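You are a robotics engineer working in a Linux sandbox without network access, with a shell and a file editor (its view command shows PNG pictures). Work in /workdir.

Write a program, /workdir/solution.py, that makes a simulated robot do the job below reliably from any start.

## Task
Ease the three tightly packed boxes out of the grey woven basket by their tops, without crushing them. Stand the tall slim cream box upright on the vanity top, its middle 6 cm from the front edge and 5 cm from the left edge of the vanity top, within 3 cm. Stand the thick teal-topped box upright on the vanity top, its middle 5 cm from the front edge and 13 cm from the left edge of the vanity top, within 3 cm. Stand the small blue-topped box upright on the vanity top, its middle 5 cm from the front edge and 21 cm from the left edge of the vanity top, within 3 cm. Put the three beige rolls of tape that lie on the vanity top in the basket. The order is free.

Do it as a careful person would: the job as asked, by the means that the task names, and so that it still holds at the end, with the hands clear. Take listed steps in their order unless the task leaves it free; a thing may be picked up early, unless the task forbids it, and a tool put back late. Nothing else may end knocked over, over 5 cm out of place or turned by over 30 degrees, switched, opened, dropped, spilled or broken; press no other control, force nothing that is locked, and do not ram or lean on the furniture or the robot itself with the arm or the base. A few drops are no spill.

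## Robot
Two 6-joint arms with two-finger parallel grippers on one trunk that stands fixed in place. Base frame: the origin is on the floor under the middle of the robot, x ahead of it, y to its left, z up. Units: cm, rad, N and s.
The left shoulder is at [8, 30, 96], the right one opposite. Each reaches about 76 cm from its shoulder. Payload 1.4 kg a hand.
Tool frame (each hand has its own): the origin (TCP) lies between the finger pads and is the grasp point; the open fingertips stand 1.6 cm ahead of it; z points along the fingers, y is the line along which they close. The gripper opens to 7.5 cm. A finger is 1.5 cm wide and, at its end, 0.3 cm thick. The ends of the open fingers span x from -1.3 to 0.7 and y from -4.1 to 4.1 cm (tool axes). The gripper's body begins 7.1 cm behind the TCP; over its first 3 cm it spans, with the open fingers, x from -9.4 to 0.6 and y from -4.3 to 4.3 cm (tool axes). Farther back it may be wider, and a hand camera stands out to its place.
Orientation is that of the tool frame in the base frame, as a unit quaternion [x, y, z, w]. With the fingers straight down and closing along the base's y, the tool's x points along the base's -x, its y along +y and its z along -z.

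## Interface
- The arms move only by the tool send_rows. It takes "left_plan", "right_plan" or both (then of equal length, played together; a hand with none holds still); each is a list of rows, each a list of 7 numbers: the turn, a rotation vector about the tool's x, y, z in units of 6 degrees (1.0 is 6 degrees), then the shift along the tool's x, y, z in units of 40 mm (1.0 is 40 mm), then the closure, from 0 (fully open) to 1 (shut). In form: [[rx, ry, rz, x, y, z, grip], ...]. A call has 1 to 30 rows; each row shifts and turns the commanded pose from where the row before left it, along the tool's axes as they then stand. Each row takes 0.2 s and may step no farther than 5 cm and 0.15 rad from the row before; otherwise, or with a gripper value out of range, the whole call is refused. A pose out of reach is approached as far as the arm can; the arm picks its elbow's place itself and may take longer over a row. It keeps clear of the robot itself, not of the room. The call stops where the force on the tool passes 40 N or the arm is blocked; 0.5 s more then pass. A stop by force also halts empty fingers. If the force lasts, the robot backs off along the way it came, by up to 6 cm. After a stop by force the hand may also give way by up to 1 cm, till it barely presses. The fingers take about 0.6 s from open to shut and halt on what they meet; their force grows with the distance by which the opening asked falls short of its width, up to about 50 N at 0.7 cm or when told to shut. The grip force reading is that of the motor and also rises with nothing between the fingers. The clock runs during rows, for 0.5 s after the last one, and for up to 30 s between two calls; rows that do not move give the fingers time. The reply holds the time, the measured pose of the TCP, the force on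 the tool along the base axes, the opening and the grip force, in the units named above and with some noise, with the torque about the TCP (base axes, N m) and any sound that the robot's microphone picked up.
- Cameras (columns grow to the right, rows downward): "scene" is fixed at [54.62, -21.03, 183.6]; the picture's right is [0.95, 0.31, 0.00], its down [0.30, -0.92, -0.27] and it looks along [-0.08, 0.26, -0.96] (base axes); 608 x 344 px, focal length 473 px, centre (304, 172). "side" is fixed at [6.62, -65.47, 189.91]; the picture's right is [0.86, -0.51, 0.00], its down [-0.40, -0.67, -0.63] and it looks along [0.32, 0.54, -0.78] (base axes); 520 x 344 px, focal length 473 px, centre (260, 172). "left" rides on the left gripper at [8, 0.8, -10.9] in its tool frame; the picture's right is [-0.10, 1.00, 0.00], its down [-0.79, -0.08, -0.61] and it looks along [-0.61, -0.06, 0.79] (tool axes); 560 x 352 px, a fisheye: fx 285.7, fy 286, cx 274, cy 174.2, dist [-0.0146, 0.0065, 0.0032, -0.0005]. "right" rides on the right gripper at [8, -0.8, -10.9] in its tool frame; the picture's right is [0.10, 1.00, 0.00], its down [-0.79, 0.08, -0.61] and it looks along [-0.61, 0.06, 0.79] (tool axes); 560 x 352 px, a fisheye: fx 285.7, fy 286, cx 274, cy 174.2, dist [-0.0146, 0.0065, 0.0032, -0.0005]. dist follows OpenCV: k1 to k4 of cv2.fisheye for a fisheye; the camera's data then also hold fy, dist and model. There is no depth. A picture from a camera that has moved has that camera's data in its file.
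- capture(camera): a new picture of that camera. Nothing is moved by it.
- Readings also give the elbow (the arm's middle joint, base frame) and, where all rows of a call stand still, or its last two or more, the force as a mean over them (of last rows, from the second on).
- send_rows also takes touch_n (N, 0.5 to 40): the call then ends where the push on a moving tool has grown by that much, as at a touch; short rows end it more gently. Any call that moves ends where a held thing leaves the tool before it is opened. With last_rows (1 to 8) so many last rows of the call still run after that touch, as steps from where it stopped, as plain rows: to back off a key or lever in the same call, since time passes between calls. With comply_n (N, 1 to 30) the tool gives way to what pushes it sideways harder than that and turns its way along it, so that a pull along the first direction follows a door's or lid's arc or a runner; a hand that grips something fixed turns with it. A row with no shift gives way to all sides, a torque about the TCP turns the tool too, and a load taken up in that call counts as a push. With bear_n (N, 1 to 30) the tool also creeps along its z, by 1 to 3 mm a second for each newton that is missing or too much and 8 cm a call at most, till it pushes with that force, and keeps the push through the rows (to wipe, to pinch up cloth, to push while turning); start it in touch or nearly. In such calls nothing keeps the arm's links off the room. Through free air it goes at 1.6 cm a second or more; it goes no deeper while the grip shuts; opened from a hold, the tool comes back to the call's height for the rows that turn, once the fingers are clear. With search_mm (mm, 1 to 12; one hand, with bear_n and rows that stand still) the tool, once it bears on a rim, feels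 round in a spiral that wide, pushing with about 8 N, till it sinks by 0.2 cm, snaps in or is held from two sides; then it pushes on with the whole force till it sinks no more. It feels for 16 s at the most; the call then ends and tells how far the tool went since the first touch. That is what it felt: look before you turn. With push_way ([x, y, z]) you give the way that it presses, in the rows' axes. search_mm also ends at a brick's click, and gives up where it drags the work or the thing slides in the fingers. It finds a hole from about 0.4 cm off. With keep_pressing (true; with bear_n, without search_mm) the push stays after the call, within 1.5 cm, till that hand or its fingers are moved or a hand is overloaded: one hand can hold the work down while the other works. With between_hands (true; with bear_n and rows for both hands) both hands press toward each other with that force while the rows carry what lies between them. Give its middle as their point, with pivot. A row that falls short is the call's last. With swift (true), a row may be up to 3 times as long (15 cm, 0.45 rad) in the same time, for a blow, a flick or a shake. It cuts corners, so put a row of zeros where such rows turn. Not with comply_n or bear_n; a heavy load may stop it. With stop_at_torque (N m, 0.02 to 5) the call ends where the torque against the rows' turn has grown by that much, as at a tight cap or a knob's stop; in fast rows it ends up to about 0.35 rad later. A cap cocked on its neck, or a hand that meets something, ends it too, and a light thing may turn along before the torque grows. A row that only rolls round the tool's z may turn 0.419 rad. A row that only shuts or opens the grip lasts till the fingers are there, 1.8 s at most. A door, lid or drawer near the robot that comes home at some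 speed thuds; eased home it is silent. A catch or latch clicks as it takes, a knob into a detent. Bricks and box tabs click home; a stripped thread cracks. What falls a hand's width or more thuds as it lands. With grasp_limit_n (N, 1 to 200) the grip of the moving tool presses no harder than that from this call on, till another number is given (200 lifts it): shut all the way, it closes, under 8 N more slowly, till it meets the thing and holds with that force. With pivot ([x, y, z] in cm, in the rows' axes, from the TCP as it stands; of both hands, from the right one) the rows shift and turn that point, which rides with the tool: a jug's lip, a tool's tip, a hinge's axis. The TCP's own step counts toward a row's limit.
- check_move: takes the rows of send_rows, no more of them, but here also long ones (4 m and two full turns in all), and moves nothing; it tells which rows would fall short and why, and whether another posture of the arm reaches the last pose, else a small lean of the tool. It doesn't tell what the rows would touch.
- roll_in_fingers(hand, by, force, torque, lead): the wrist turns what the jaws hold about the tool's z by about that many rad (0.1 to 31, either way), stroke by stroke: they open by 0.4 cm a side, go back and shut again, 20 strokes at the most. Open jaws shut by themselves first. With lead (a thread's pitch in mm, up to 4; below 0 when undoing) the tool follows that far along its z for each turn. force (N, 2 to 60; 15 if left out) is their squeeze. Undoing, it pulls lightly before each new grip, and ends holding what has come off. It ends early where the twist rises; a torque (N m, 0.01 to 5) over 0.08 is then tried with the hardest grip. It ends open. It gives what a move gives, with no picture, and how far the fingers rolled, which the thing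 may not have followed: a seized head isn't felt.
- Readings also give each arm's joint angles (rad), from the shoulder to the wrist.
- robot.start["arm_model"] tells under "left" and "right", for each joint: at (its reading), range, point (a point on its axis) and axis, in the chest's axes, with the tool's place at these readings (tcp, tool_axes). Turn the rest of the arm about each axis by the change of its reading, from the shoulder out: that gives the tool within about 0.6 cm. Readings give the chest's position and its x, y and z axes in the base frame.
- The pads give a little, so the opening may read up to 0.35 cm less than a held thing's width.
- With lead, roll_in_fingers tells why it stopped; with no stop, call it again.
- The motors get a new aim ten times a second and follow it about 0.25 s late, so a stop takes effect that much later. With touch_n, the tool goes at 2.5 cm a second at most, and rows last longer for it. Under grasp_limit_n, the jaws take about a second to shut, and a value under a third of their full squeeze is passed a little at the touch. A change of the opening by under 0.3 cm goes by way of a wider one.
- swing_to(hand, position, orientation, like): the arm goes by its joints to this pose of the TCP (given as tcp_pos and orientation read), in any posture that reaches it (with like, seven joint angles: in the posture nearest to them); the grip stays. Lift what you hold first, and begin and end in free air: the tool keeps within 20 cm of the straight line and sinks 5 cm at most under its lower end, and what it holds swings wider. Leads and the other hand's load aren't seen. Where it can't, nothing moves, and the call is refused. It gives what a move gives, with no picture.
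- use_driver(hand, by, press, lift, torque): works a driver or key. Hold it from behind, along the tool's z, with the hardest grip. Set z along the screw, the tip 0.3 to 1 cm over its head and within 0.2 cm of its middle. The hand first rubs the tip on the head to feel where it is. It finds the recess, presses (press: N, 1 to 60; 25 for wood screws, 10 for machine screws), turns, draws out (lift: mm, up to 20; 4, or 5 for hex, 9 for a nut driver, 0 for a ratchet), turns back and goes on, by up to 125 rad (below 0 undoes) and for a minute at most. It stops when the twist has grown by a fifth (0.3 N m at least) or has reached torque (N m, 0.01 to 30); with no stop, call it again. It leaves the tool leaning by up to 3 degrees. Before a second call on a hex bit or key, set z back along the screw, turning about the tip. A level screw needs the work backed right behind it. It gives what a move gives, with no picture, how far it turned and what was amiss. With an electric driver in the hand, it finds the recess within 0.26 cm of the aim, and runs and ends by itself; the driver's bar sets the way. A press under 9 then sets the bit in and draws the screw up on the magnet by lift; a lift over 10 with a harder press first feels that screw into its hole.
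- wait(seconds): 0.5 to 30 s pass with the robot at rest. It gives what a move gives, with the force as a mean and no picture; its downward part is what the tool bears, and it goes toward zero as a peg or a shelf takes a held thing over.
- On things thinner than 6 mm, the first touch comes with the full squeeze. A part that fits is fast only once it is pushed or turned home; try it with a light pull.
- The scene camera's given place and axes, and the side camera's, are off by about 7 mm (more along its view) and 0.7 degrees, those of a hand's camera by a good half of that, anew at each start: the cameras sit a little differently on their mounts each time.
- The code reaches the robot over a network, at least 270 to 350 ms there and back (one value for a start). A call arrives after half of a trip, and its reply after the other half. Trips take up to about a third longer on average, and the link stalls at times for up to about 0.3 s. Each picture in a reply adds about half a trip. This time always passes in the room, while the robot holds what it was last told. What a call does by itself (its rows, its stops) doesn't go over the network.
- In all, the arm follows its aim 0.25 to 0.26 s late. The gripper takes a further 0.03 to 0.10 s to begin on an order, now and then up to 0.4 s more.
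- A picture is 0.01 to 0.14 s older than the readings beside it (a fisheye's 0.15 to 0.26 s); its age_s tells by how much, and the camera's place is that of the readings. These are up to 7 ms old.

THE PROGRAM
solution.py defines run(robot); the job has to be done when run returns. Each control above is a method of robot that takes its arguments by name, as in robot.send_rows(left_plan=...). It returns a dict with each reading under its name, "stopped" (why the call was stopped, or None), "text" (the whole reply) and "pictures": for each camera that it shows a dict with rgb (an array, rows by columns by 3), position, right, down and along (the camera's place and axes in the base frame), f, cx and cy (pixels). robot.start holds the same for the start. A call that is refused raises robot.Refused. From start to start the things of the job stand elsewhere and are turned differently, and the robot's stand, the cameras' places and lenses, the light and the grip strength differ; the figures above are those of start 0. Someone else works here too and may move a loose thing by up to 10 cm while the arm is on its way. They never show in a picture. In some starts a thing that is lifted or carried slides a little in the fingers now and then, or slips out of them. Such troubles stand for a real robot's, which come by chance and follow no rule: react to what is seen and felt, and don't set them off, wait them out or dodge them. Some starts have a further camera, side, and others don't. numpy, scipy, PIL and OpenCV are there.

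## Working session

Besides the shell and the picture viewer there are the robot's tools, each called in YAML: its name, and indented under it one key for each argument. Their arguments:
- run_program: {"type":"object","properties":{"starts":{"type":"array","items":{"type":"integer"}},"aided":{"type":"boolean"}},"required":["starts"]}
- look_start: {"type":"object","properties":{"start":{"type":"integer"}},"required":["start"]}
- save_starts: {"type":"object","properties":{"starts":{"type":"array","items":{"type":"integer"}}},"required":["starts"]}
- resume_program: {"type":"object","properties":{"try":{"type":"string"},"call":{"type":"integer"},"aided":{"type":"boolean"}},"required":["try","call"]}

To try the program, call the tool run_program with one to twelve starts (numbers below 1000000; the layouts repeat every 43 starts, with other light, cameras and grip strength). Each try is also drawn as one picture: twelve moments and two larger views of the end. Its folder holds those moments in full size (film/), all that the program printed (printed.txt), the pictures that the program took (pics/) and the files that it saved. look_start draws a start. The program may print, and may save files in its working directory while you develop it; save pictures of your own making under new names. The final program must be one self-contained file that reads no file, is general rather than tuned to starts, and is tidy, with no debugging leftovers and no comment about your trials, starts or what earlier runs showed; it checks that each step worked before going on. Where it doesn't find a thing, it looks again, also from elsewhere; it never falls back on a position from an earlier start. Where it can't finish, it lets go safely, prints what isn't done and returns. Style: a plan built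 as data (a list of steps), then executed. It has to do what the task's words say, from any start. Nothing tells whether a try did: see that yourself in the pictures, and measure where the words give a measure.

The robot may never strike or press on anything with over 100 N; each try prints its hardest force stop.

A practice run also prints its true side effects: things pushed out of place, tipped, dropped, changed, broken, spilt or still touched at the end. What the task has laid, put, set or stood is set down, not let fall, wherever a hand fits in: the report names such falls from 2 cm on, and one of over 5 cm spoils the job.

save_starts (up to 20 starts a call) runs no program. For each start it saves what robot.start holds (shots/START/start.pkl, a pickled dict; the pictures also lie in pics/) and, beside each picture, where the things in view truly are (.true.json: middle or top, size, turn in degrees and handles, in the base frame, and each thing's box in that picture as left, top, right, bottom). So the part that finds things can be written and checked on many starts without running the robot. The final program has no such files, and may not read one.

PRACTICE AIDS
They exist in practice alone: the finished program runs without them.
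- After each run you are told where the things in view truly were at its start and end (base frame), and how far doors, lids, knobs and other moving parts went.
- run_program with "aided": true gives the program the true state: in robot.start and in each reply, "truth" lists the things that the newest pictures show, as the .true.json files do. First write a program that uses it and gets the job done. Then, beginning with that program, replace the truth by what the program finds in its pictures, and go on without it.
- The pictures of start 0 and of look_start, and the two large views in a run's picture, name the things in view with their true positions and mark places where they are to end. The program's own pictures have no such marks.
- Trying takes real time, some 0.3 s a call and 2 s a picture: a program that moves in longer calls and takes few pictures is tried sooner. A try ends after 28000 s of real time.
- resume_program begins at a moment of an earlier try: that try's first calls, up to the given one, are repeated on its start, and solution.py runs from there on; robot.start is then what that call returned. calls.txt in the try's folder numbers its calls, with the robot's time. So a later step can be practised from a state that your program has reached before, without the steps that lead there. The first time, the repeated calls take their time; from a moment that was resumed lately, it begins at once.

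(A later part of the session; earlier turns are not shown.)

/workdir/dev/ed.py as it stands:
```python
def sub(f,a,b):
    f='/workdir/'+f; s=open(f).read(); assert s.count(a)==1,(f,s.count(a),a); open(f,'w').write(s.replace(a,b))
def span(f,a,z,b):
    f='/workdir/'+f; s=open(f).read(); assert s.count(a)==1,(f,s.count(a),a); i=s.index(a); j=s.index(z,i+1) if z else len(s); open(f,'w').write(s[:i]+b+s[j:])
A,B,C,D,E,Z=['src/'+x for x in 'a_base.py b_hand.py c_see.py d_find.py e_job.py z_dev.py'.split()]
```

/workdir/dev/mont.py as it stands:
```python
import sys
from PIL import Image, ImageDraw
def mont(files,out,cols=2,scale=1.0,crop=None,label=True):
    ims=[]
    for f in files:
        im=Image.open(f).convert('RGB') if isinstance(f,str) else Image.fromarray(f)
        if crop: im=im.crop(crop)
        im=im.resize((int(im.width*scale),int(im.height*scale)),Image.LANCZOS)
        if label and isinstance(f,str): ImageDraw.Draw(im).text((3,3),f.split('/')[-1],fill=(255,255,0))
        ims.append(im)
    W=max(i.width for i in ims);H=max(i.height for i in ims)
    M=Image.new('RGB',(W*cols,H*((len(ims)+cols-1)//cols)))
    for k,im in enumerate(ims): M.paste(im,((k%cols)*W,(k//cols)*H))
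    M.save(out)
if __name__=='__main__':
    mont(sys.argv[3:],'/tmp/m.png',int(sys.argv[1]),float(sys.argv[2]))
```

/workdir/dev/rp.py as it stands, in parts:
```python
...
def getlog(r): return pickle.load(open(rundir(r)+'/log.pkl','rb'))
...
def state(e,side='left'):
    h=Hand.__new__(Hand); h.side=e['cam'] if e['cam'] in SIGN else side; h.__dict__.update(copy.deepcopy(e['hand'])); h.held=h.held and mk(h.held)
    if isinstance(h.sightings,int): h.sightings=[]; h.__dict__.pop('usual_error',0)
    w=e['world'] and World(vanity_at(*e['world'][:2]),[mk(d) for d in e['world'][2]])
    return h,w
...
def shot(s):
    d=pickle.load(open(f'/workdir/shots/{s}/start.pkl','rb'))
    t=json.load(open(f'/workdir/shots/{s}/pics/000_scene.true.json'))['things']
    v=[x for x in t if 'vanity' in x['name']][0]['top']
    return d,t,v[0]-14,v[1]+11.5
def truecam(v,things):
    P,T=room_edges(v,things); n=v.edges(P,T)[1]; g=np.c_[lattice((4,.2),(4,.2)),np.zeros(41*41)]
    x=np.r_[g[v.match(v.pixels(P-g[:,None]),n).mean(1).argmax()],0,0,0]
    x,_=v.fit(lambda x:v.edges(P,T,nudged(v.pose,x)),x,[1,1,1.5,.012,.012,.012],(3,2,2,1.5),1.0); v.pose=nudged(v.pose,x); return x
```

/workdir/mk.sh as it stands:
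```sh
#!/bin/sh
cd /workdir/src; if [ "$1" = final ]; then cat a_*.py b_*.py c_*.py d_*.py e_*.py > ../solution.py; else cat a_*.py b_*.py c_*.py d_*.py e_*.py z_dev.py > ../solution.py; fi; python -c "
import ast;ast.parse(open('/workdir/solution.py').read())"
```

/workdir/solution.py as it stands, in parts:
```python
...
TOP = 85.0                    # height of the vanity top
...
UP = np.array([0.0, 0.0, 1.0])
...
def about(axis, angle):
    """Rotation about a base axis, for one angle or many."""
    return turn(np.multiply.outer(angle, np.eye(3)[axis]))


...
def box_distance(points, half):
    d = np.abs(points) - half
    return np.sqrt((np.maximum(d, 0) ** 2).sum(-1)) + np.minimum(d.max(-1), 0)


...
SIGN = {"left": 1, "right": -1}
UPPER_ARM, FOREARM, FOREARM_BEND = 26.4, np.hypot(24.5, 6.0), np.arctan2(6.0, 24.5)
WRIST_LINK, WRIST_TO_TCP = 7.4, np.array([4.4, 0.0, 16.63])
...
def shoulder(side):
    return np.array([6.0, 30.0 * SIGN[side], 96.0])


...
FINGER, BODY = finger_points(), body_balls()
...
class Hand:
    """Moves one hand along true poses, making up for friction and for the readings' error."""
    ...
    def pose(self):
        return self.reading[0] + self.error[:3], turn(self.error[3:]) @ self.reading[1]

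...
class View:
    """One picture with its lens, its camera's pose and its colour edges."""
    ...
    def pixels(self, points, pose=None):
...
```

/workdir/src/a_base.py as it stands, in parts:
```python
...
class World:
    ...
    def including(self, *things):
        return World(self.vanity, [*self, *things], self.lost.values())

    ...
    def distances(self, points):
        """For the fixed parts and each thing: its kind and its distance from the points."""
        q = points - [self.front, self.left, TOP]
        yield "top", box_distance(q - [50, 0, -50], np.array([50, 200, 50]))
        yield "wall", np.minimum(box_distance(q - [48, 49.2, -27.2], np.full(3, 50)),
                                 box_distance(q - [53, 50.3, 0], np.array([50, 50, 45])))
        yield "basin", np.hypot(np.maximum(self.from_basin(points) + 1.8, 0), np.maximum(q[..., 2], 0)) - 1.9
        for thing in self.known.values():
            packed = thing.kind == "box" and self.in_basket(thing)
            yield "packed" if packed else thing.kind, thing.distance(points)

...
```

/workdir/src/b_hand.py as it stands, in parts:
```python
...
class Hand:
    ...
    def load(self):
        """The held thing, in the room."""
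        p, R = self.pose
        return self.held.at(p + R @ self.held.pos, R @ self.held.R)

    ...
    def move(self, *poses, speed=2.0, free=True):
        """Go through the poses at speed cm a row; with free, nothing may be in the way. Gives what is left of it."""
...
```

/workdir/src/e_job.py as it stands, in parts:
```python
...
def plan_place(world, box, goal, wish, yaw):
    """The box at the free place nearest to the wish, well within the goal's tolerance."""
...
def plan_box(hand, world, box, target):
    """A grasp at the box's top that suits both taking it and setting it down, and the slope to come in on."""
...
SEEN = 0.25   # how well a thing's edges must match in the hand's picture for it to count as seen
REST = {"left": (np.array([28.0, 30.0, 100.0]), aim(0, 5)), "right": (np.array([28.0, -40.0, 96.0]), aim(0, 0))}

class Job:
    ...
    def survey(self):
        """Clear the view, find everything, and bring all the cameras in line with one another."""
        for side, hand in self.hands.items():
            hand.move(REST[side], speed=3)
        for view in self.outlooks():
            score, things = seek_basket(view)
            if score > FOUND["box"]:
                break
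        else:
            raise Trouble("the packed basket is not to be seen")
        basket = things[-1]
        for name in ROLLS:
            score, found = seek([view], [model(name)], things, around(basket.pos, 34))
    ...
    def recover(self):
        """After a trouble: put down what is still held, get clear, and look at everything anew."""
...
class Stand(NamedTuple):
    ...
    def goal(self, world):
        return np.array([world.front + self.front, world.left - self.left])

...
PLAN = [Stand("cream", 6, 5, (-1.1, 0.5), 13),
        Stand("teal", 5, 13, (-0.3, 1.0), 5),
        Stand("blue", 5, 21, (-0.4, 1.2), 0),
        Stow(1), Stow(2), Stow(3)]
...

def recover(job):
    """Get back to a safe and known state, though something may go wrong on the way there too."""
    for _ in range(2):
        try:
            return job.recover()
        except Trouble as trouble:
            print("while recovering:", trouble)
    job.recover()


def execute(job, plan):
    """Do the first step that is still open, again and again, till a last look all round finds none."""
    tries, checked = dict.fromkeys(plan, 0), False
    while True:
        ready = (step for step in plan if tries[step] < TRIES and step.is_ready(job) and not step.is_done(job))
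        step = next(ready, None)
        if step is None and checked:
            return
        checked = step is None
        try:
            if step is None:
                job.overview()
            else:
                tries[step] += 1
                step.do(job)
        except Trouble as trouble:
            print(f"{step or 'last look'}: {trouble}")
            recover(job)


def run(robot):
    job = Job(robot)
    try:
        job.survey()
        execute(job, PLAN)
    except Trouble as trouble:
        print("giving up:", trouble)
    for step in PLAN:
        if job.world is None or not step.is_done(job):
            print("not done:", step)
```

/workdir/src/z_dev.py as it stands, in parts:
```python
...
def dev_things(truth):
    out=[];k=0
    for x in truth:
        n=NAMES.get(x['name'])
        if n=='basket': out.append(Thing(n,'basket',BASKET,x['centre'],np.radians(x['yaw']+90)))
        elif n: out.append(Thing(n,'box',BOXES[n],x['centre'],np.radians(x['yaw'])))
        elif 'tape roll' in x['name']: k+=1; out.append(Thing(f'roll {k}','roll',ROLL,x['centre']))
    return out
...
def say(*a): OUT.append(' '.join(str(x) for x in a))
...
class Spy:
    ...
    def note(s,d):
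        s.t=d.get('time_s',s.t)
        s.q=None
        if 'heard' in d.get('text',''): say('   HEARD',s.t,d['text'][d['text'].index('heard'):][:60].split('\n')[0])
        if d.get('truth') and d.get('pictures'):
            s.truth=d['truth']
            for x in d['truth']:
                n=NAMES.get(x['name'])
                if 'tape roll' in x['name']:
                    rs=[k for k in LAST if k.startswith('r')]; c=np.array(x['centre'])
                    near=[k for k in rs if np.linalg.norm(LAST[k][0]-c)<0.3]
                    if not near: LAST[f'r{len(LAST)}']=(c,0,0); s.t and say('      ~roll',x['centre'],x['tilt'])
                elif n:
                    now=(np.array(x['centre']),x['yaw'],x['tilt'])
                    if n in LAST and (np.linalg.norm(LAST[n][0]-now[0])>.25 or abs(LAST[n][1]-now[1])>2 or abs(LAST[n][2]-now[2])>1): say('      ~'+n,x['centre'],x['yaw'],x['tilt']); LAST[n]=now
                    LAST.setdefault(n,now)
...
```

```bash
cd /workdir; python - <<'EOF'
import sys; sys.path[:0]=['/workdir/dev']
import cv2,numpy as np,json
a=[cv2.imread(f) for f in ['shots/1042/pics/000_side.png','shots/1042/pics/000_left.png','runs/043_start1042/film/00_0s.png','runs/043_start1042/film/11_2s.png']]
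print([x.shape for x in a])
a=[cv2.resize((255*(x/255.)**.7).astype(np.uint8),(700,420),interpolation=cv2.INTER_CUBIC) for x in a]
cv2.imwrite('/tmp/m.png',np.vstack([np.hstack(a[:2]),np.hstack(a[2:])]))
for c in ('scene','side'): print(c,json.load(open(f'shots/1042/pics/000_{c}.json'))['position'])
EOF
grep -l "leant" runs/*/printed.txt runs/*/log.txt runs/*/calls.txt 2>/dev/null | head
```

```text
[(344, 520, 3), (352, 560, 3), (400, 640, 3), (400, 640, 3)]
scene [28.25, -17.53, 179.38]
side [83.25, -40.33, 165.22]
runs/045_start1042/printed.txt
```

View /tmp/m.png

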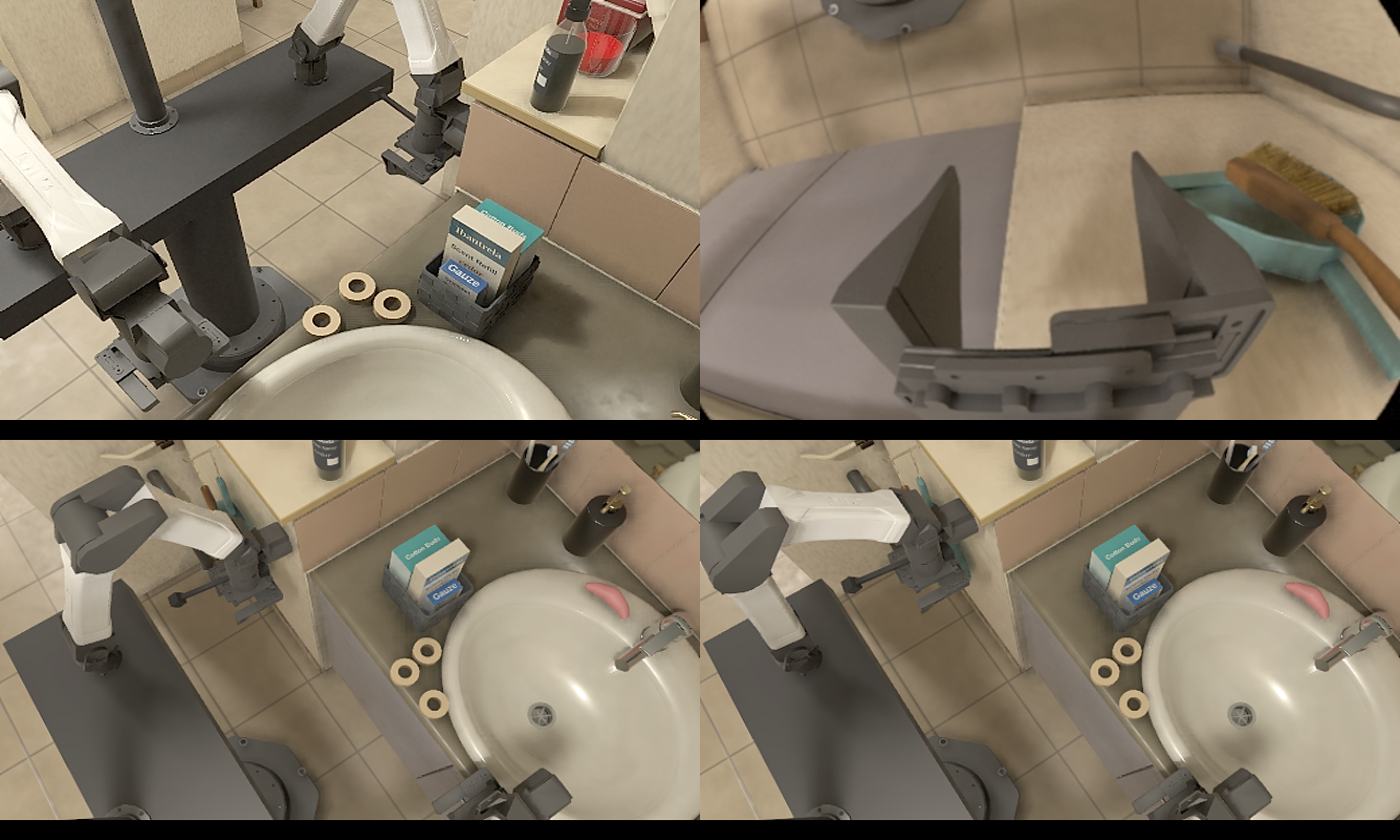

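```bash
cd /workdir; ./mk.sh; python - <<'EOF'
import sys; sys.path[:0]=['/workdir','/workdir/dev']
from rp import *
ims=[]
for s,side in ((1042,'left'),(1042,'right')):
  d,t,F,L=shot(s)
  class R: start=d
  h=Hand(R,side); p,Rr=h.pose; w=p-Rr@WRIST_TO_TCP
  for c in ('scene','side'):
    v=View(d['pictures'][c]); truecam(v,dev_things(t))
    sc=4; im=cv2.resize(v.rgb,None,fx=sc,fy=sc,interpolation=cv2.INTER_CUBIC); im=(255*(im/255.)**.6).astype(np.uint8)
    def dot(P,col,r=3):
        for u,x in v.pixels(np.atleast_2d(P)): cv2.circle(im,(int((u+.5)*sc),int((x+.5)*sc)),r,col,-1)
    dot(w+np.arange(0,13,2)[:,None]*[1,0,0],(255,0,0)); dot(w+np.arange(2,9,2)[:,None]*UP,(0,255,0)); dot(np.linspace(w+7.4*UP,h.elbow,8),(0,255,255))
    dot(p+BODY[:,:3]@Rr.T,(255,255,0),1)
    dot(np.linspace([F-2,L-.8,107.8],[F-2,L+20,107.8],11),(0,0,255)); dot(np.linspace([F-2,L-.8,107.8],[F+18,L-.8,107.8],11),(0,0,255))
    u,x=(v.pixels(w)*sc).astype(int); im=np.pad(im,((300,300),(300,300),(0,0))); ims.append(im[x+50:x+550,u:u+600])
cv2.imwrite('/tmp/m.png',np.vstack([np.hstack(ims[:2]),np.hstack(ims[2:])])[...,::-1])
EOF
cp bak/solution8.py solution.py
```

```text
(no output)
```

View /tmp/m.png

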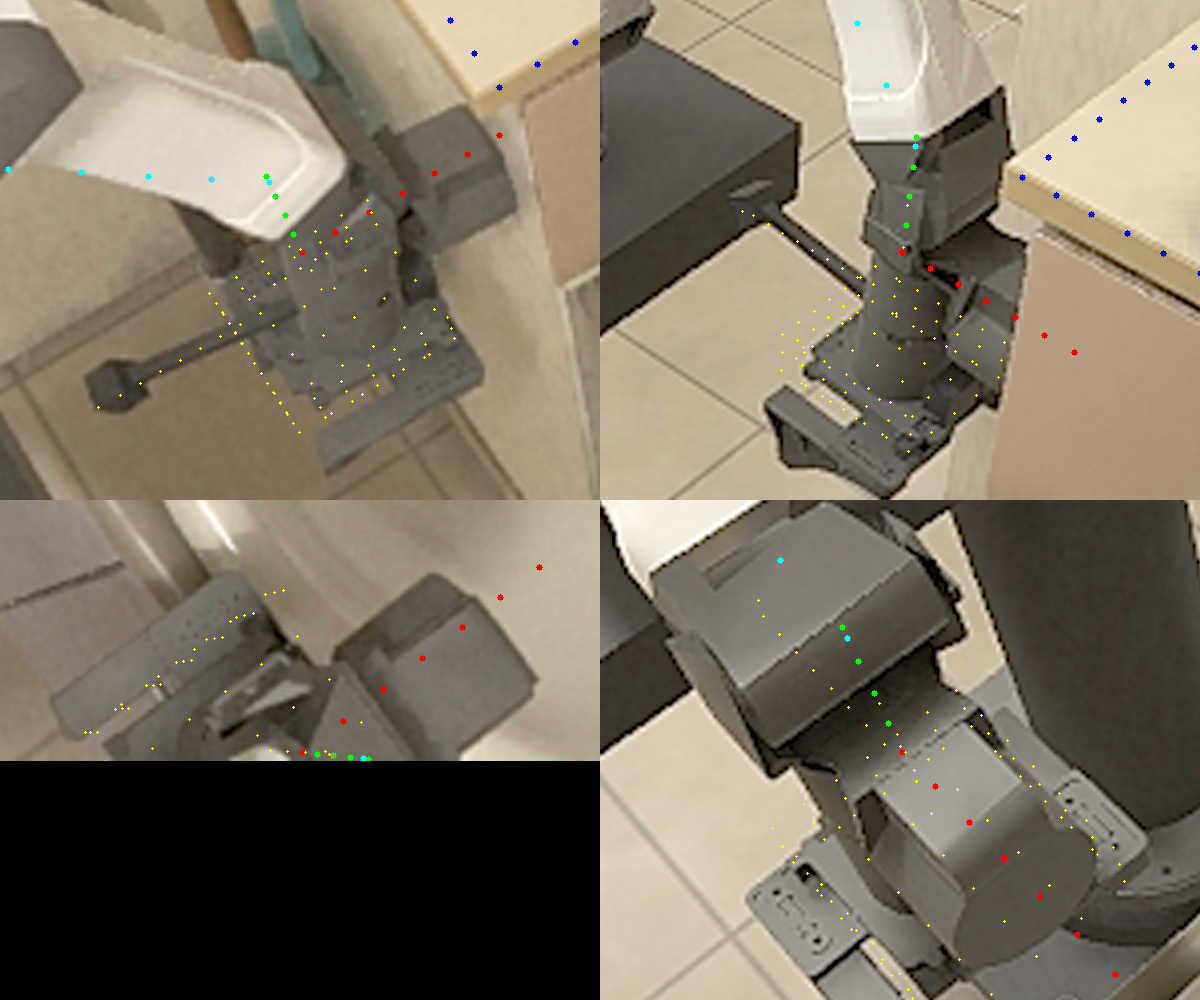

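```bash
cd /workdir; ./mk.sh; cat > /tmp/t80.py <<'EOF'
import sys; sys.path[:0]=['/workdir','/workdir/dev']
from rp import *
d,t,F,L=shot(1042)
class R: start=d
V={}
for c in ('scene','side'):
    v=View(d['pictures'][c]); truecam(v,dev_things(t)); V[c]=v
h=Hand(R,'left'); p,Rr=h.pose; w=p-Rr@WRIST_TO_TCP
def ray(c,uv):
    v=V[c]; r=v.pose[1]@np.r_[(np.array(uv)-v.centre)/v.focal,1]; return v.pose[0],r/np.linalg.norm(r)
def tri(*rays):
    A=sum(np.eye(3)-np.outer(r,r) for _,r in rays); b=sum((np.eye(3)-np.outer(r,r))@o for o,r in rays); X=np.linalg.solve(A,b)
    return X,[round(float(np.linalg.norm(np.cross(X-o,r))),2) for o,r in rays]
def crop(c,x,y): return ((V[c].pixels(w)*4).astype(int)+[x-300,y-250])/4-.5
for a,b in (((478,97),(406,167)),((481,112),(404,192))): X,e=tri(ray('scene',crop('scene',*a)),ray('side',crop('side',*b))); print('ledge',X-[F,L,0],e)
print('wrist',w)
im=[cv2.resize((255*(V[c].rgb/255.)**.6).astype(np.uint8),None,fx=1.2,fy=1.2) for c in V]
for c,i in zip(V,im):
    for (x,z),col in (((14,88),(255,0,0)),((16,88),(0,255,0)),((14,85),(0,0,255))):
        for u,y in V[c].pixels(np.linspace([x,-30,z],[x,40,z],15)): cv2.circle(i,(int(u*1.2),int(y*1.2)),2,col,-1)
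cv2.imwrite('/tmp/m.png',np.hstack(im)[...,::-1])
EOF
python /tmp/t80.py; cp bak/solution8.py solution.py
```

```text
ledge [ -3.06  -0.67 107.77] [0.02, 0.02]
ledge [ -3.03  -0.51 106.21] [0.03, 0.03]
wrist [34.74 29.88 93.72]
```

View /tmp/m.png

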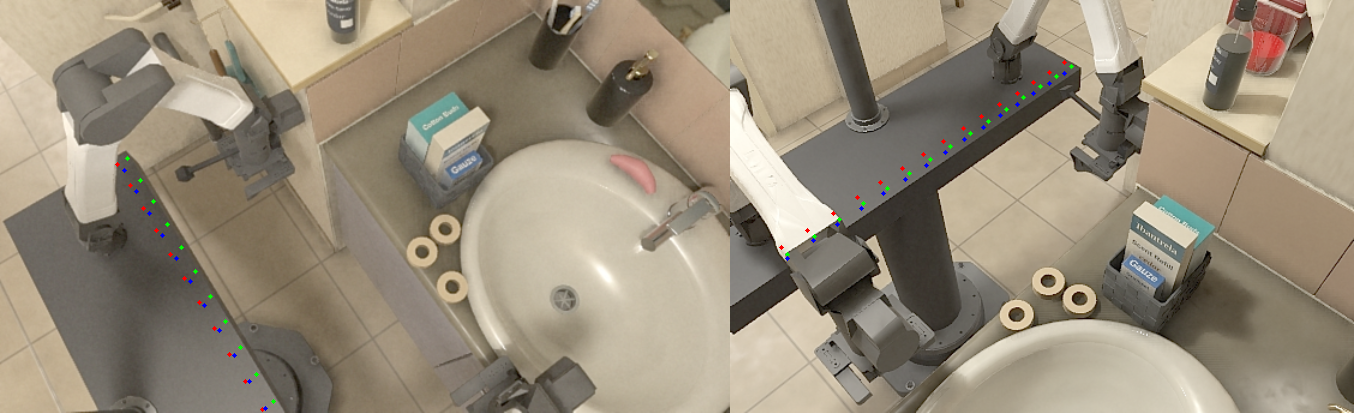

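```bash
cd /workdir; ./mk.sh; cat > /tmp/t81.py <<'EOF'
import sys; sys.path[:0]=['/workdir','/workdir/dev']
from rp import *
def links(side,q):
    sign=SIGN[side]; fore=q[1]+q[2]-FOREARM_BEND; pitch=q[1]+q[2]+q[3]-np.pi/2; sw=about(2,-sign*q[0]); sh=shoulder(side)
    el=sh+sw@[2+UPPER_ARM*np.sin(q[1]),0,UPPER_ARM*np.cos(q[1])]; j4=el+sw@[FOREARM*np.sin(fore),0,FOREARM*np.cos(fore)]
    Rp=sw@about(1,pitch); w=j4+Rp@[WRIST_LINK,0,0]
    return dict(motor=(np.linspace(w+Rp[:,2]*4,w+Rp[:,2]*7,4),3.6),link=(np.linspace(w,j4,5),4.0),fore=(np.linspace(el,j4,12),4.0))
rows=[]
for d in sorted(glob.glob('/workdir/runs/03[0-8]*')):
    if not os.path.exists(d+'/moves.pkl'): continue
    M=pickle.load(open(d+'/moves.pkl','rb')); Lg=pickle.load(open(d+'/log.pkl','rb'))
    ws=[e['world'] for e in Lg if e['world']]
    if not ws: continue
    F,L=ws[0][:2]; best={}
    for i,m in enumerate(M):
        if i<2: continue
        for part,(P,r) in links(m['side'],m['end']).items():
            q=P-[F,L,TOP]
            for n,dist in (('ledge',box_distance(q-[46.9,49.3,-27.2],np.full(3,50))),('spray',box_distance(q-[8.4,3.3,33],np.array([2.8,2.8,11]))),('upper',box_distance(q-[63,50.3,0],np.array([50,50,90]))),('top',box_distance(q-[50,0,-50],np.array([50,200,50])))):
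                x=dist.min()-r
                if x<best.get(n,(99,))[0]: best[n]=(round(float(x),1),part,i)
    rows.append((min(v[0] for v in best.values()),os.path.basename(d),round(F),round(L),best))
rows.sort(key=lambda r:r[0]); print(len(rows))
for r in rows[:8]: print(r)
for n in ('spray','upper','top'): print(n,min((r[4][n],r[1]) for r in rows))
EOF
python /tmp/t81.py; cp bak/solution8.py solution.py
```

```text
29
(4.3, '030_start157', 53, 19, {'ledge': (4.3, 'fore', 25), 'spray': (8.9, 'link', 26), 'upper': (12.5, 'motor', 27), 'top': (12.0, 'link', 44)})
(4.5, '033_start207', 46, 20, {'ledge': (4.5, 'fore', 24), 'spray': (8.6, 'motor', 57), 'upper': (13.6, 'link', 29), 'top': (8.6, 'link', 95)})
(4.6, '030_start140', 47, 30, {'ledge': (4.6, 'link', 19), 'spray': (10.0, 'motor', 17), 'upper': (15.5, 'link', 27), 'top': (7.4, 'link', 81)})
(5.2, '036_start168', 51, 30, {'ledge': (5.2, 'link', 12), 'spray': (9.4, 'motor', 32), 'upper': (13.2, 'motor', 32), 'top': (8.3, 'link', 143)})
(5.3, '035_start168', 51, 30, {'ledge': (5.3, 'link', 15), 'spray': (9.6, 'motor', 28), 'upper': (13.2, 'motor', 28), 'top': (9.2, 'link', 149)})
(5.4, '030_start164', 47, 20, {'ledge': (5.4, 'fore', 24), 'spray': (10.3, 'motor', 58), 'upper': (14.8, 'motor', 24), 'top': (8.5, 'link', 85)})
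(5.4, '033_start168', 51, 30, {'ledge': (5.4, 'link', 17), 'spray': (11.2, 'link', 28), 'upper': (14.7, 'motor', 26), 'top': (9.4, 'link', 86)})
(5.8, '030_start168', 51, 30, {'ledge': (5.8, 'link', 36), 'spray': (11.4, 'link', 45), 'upper': (14.9, 'link', 45), 'top': (6.4, 'link', 101)})
spray ((8.6, 'motor', 57), '033_start207')
upper ((12.5, 'motor', 27), '030_start157')
top ((6.4, 'link', 101), '030_start168')
```

```bash
cd /workdir; cat > /tmp/t82.py <<'EOF'
import sys; sys.path[:0]=['/workdir','/workdir/dev']
from rp import *
for r in ('030_start157','033_start207','030_start140','036_start168','038_start1004'):
    Lg=getlog(r); e=[e for e in Lg if e['world'] and e['cam']=='left'][0]; h,w=state(e); out=[]
    for st in PLAN[:2]:
        g=st.goal(w); tg=plan_place(w,w[st.box],g,g+st.aside,np.radians(st.yaw)); out.append((tg.pos[:2].round(1).tolist(),plan_box(h,w,w[st.box],tg))); w=w.including(tg)
    print(r,out)
EOF
./mk.sh; python /tmp/t82.py
cat > /tmp/e16.py <<'EOF'
import sys; sys.path.insert(0,'/workdir/dev')
from ed import *
sub(A,'q - [48, 49.2, -27.2]','q - [46.9, 49.2, -27.2]')
sub(E,'np.array([28.0, 30.0, 100.0])','np.array([27.0, 30.0, 100.0])')
sub(E,'''            hand.move(REST[side], speed=3)
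''','''            p, R = REST[side]
            drawn_back = np.r_[p[:2], min(p[2], hand.pose[0][2] + 5)], R   # the wrist may be under the wall's ledge
            hand.move(drawn_back, REST[side], speed=2)
''')
span(E,'def recover(job):','def execute(','''def insist(action):
    """Do what the job cannot go on without, though something may go wrong in that too."""
    for _ in range(2):
        try:
            return action()
        except Trouble as trouble:
            print("trying again:", trouble)
    action()


''')
sub(E,'            recover(job)\n','            insist(job.recover)\n')
sub(E,'        job.survey()\n','        insist(job.survey)\n')
sub(Z,'''        if 'heard' in d''','''        for l in d.get('text','').split('\\n'):
            if s.t and l and not l.startswith(('time_s','left_','right_','chest','left joints allow','right joints allow')) and ('leant' in l or not d.get('pictures')): say('   NOTE',s.t,l[:130])
        if 'heard' in d''')
EOF
python /tmp/e16.py; ./mk.sh; python /tmp/t82.py; python - <<'EOF'
print([(s,s%43) for s in (1042,1050,1054,1057,1064,1067,1069,1056,1062,1061,1077,1079)])
EOF
```

```text
030_start157 [([57.9, 14.8], ((90, 0.5, 2.0), 42)), ([57.4, 7.3], ((81, 0.5, 4.0), 62))]
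033_start207 [([51.2, 15.4], ((78, 0.5, 3.0), 42)), ([51.0, 7.9], ((84, 0.5, 4.0), 62))]
030_start140 [([51.5, 25.0], ((69, 0.5, 3.0), 42)), ([51.3, 17.5], ((87, 0.5, 4.0), 42))]
036_start168 [([56.2, 25.0], ((81, 0.5, 3.0), 42)), ([55.9, 17.5], ((87, 0.5, 4.0), 42))]
038_start1004 [([61.8, 15.5], ((90, -1.9, 2.0), 42)), ([61.5, 8.0], ((87, 0.5, 4.0), 62))]
030_start157 [([57.9, 14.8], ((90, 0.5, 2.0), 42)), ([57.4, 7.3], ((81, 0.5, 4.0), 62))]
033_start207 [([51.2, 15.4], ((78, 0.5, 3.0), 42)), ([51.0, 7.9], ((84, 0.5, 4.0), 62))]
030_start140 [([51.5, 25.0], ((69, 0.5, 3.0), 42)), ([51.3, 17.5], ((87, 0.5, 4.0), 42))]
036_start168 [([56.2, 25.0], ((81, 0.5, 3.0), 42)), ([55.9, 17.5], ((87, 0.5, 4.0), 42))]
038_start1004 [([61.8, 15.5], ((90, -1.9, 2.0), 42)), ([61.5, 8.0], ((87, 0.5, 4.0), 62))]
[(1042, 10), (1050, 18), (1054, 22), (1057, 25), (1064, 32), (1067, 35), (1069, 37), (1056, 24), (1062, 30), (1061, 29), (1077, 2), (1079, 4)]
```

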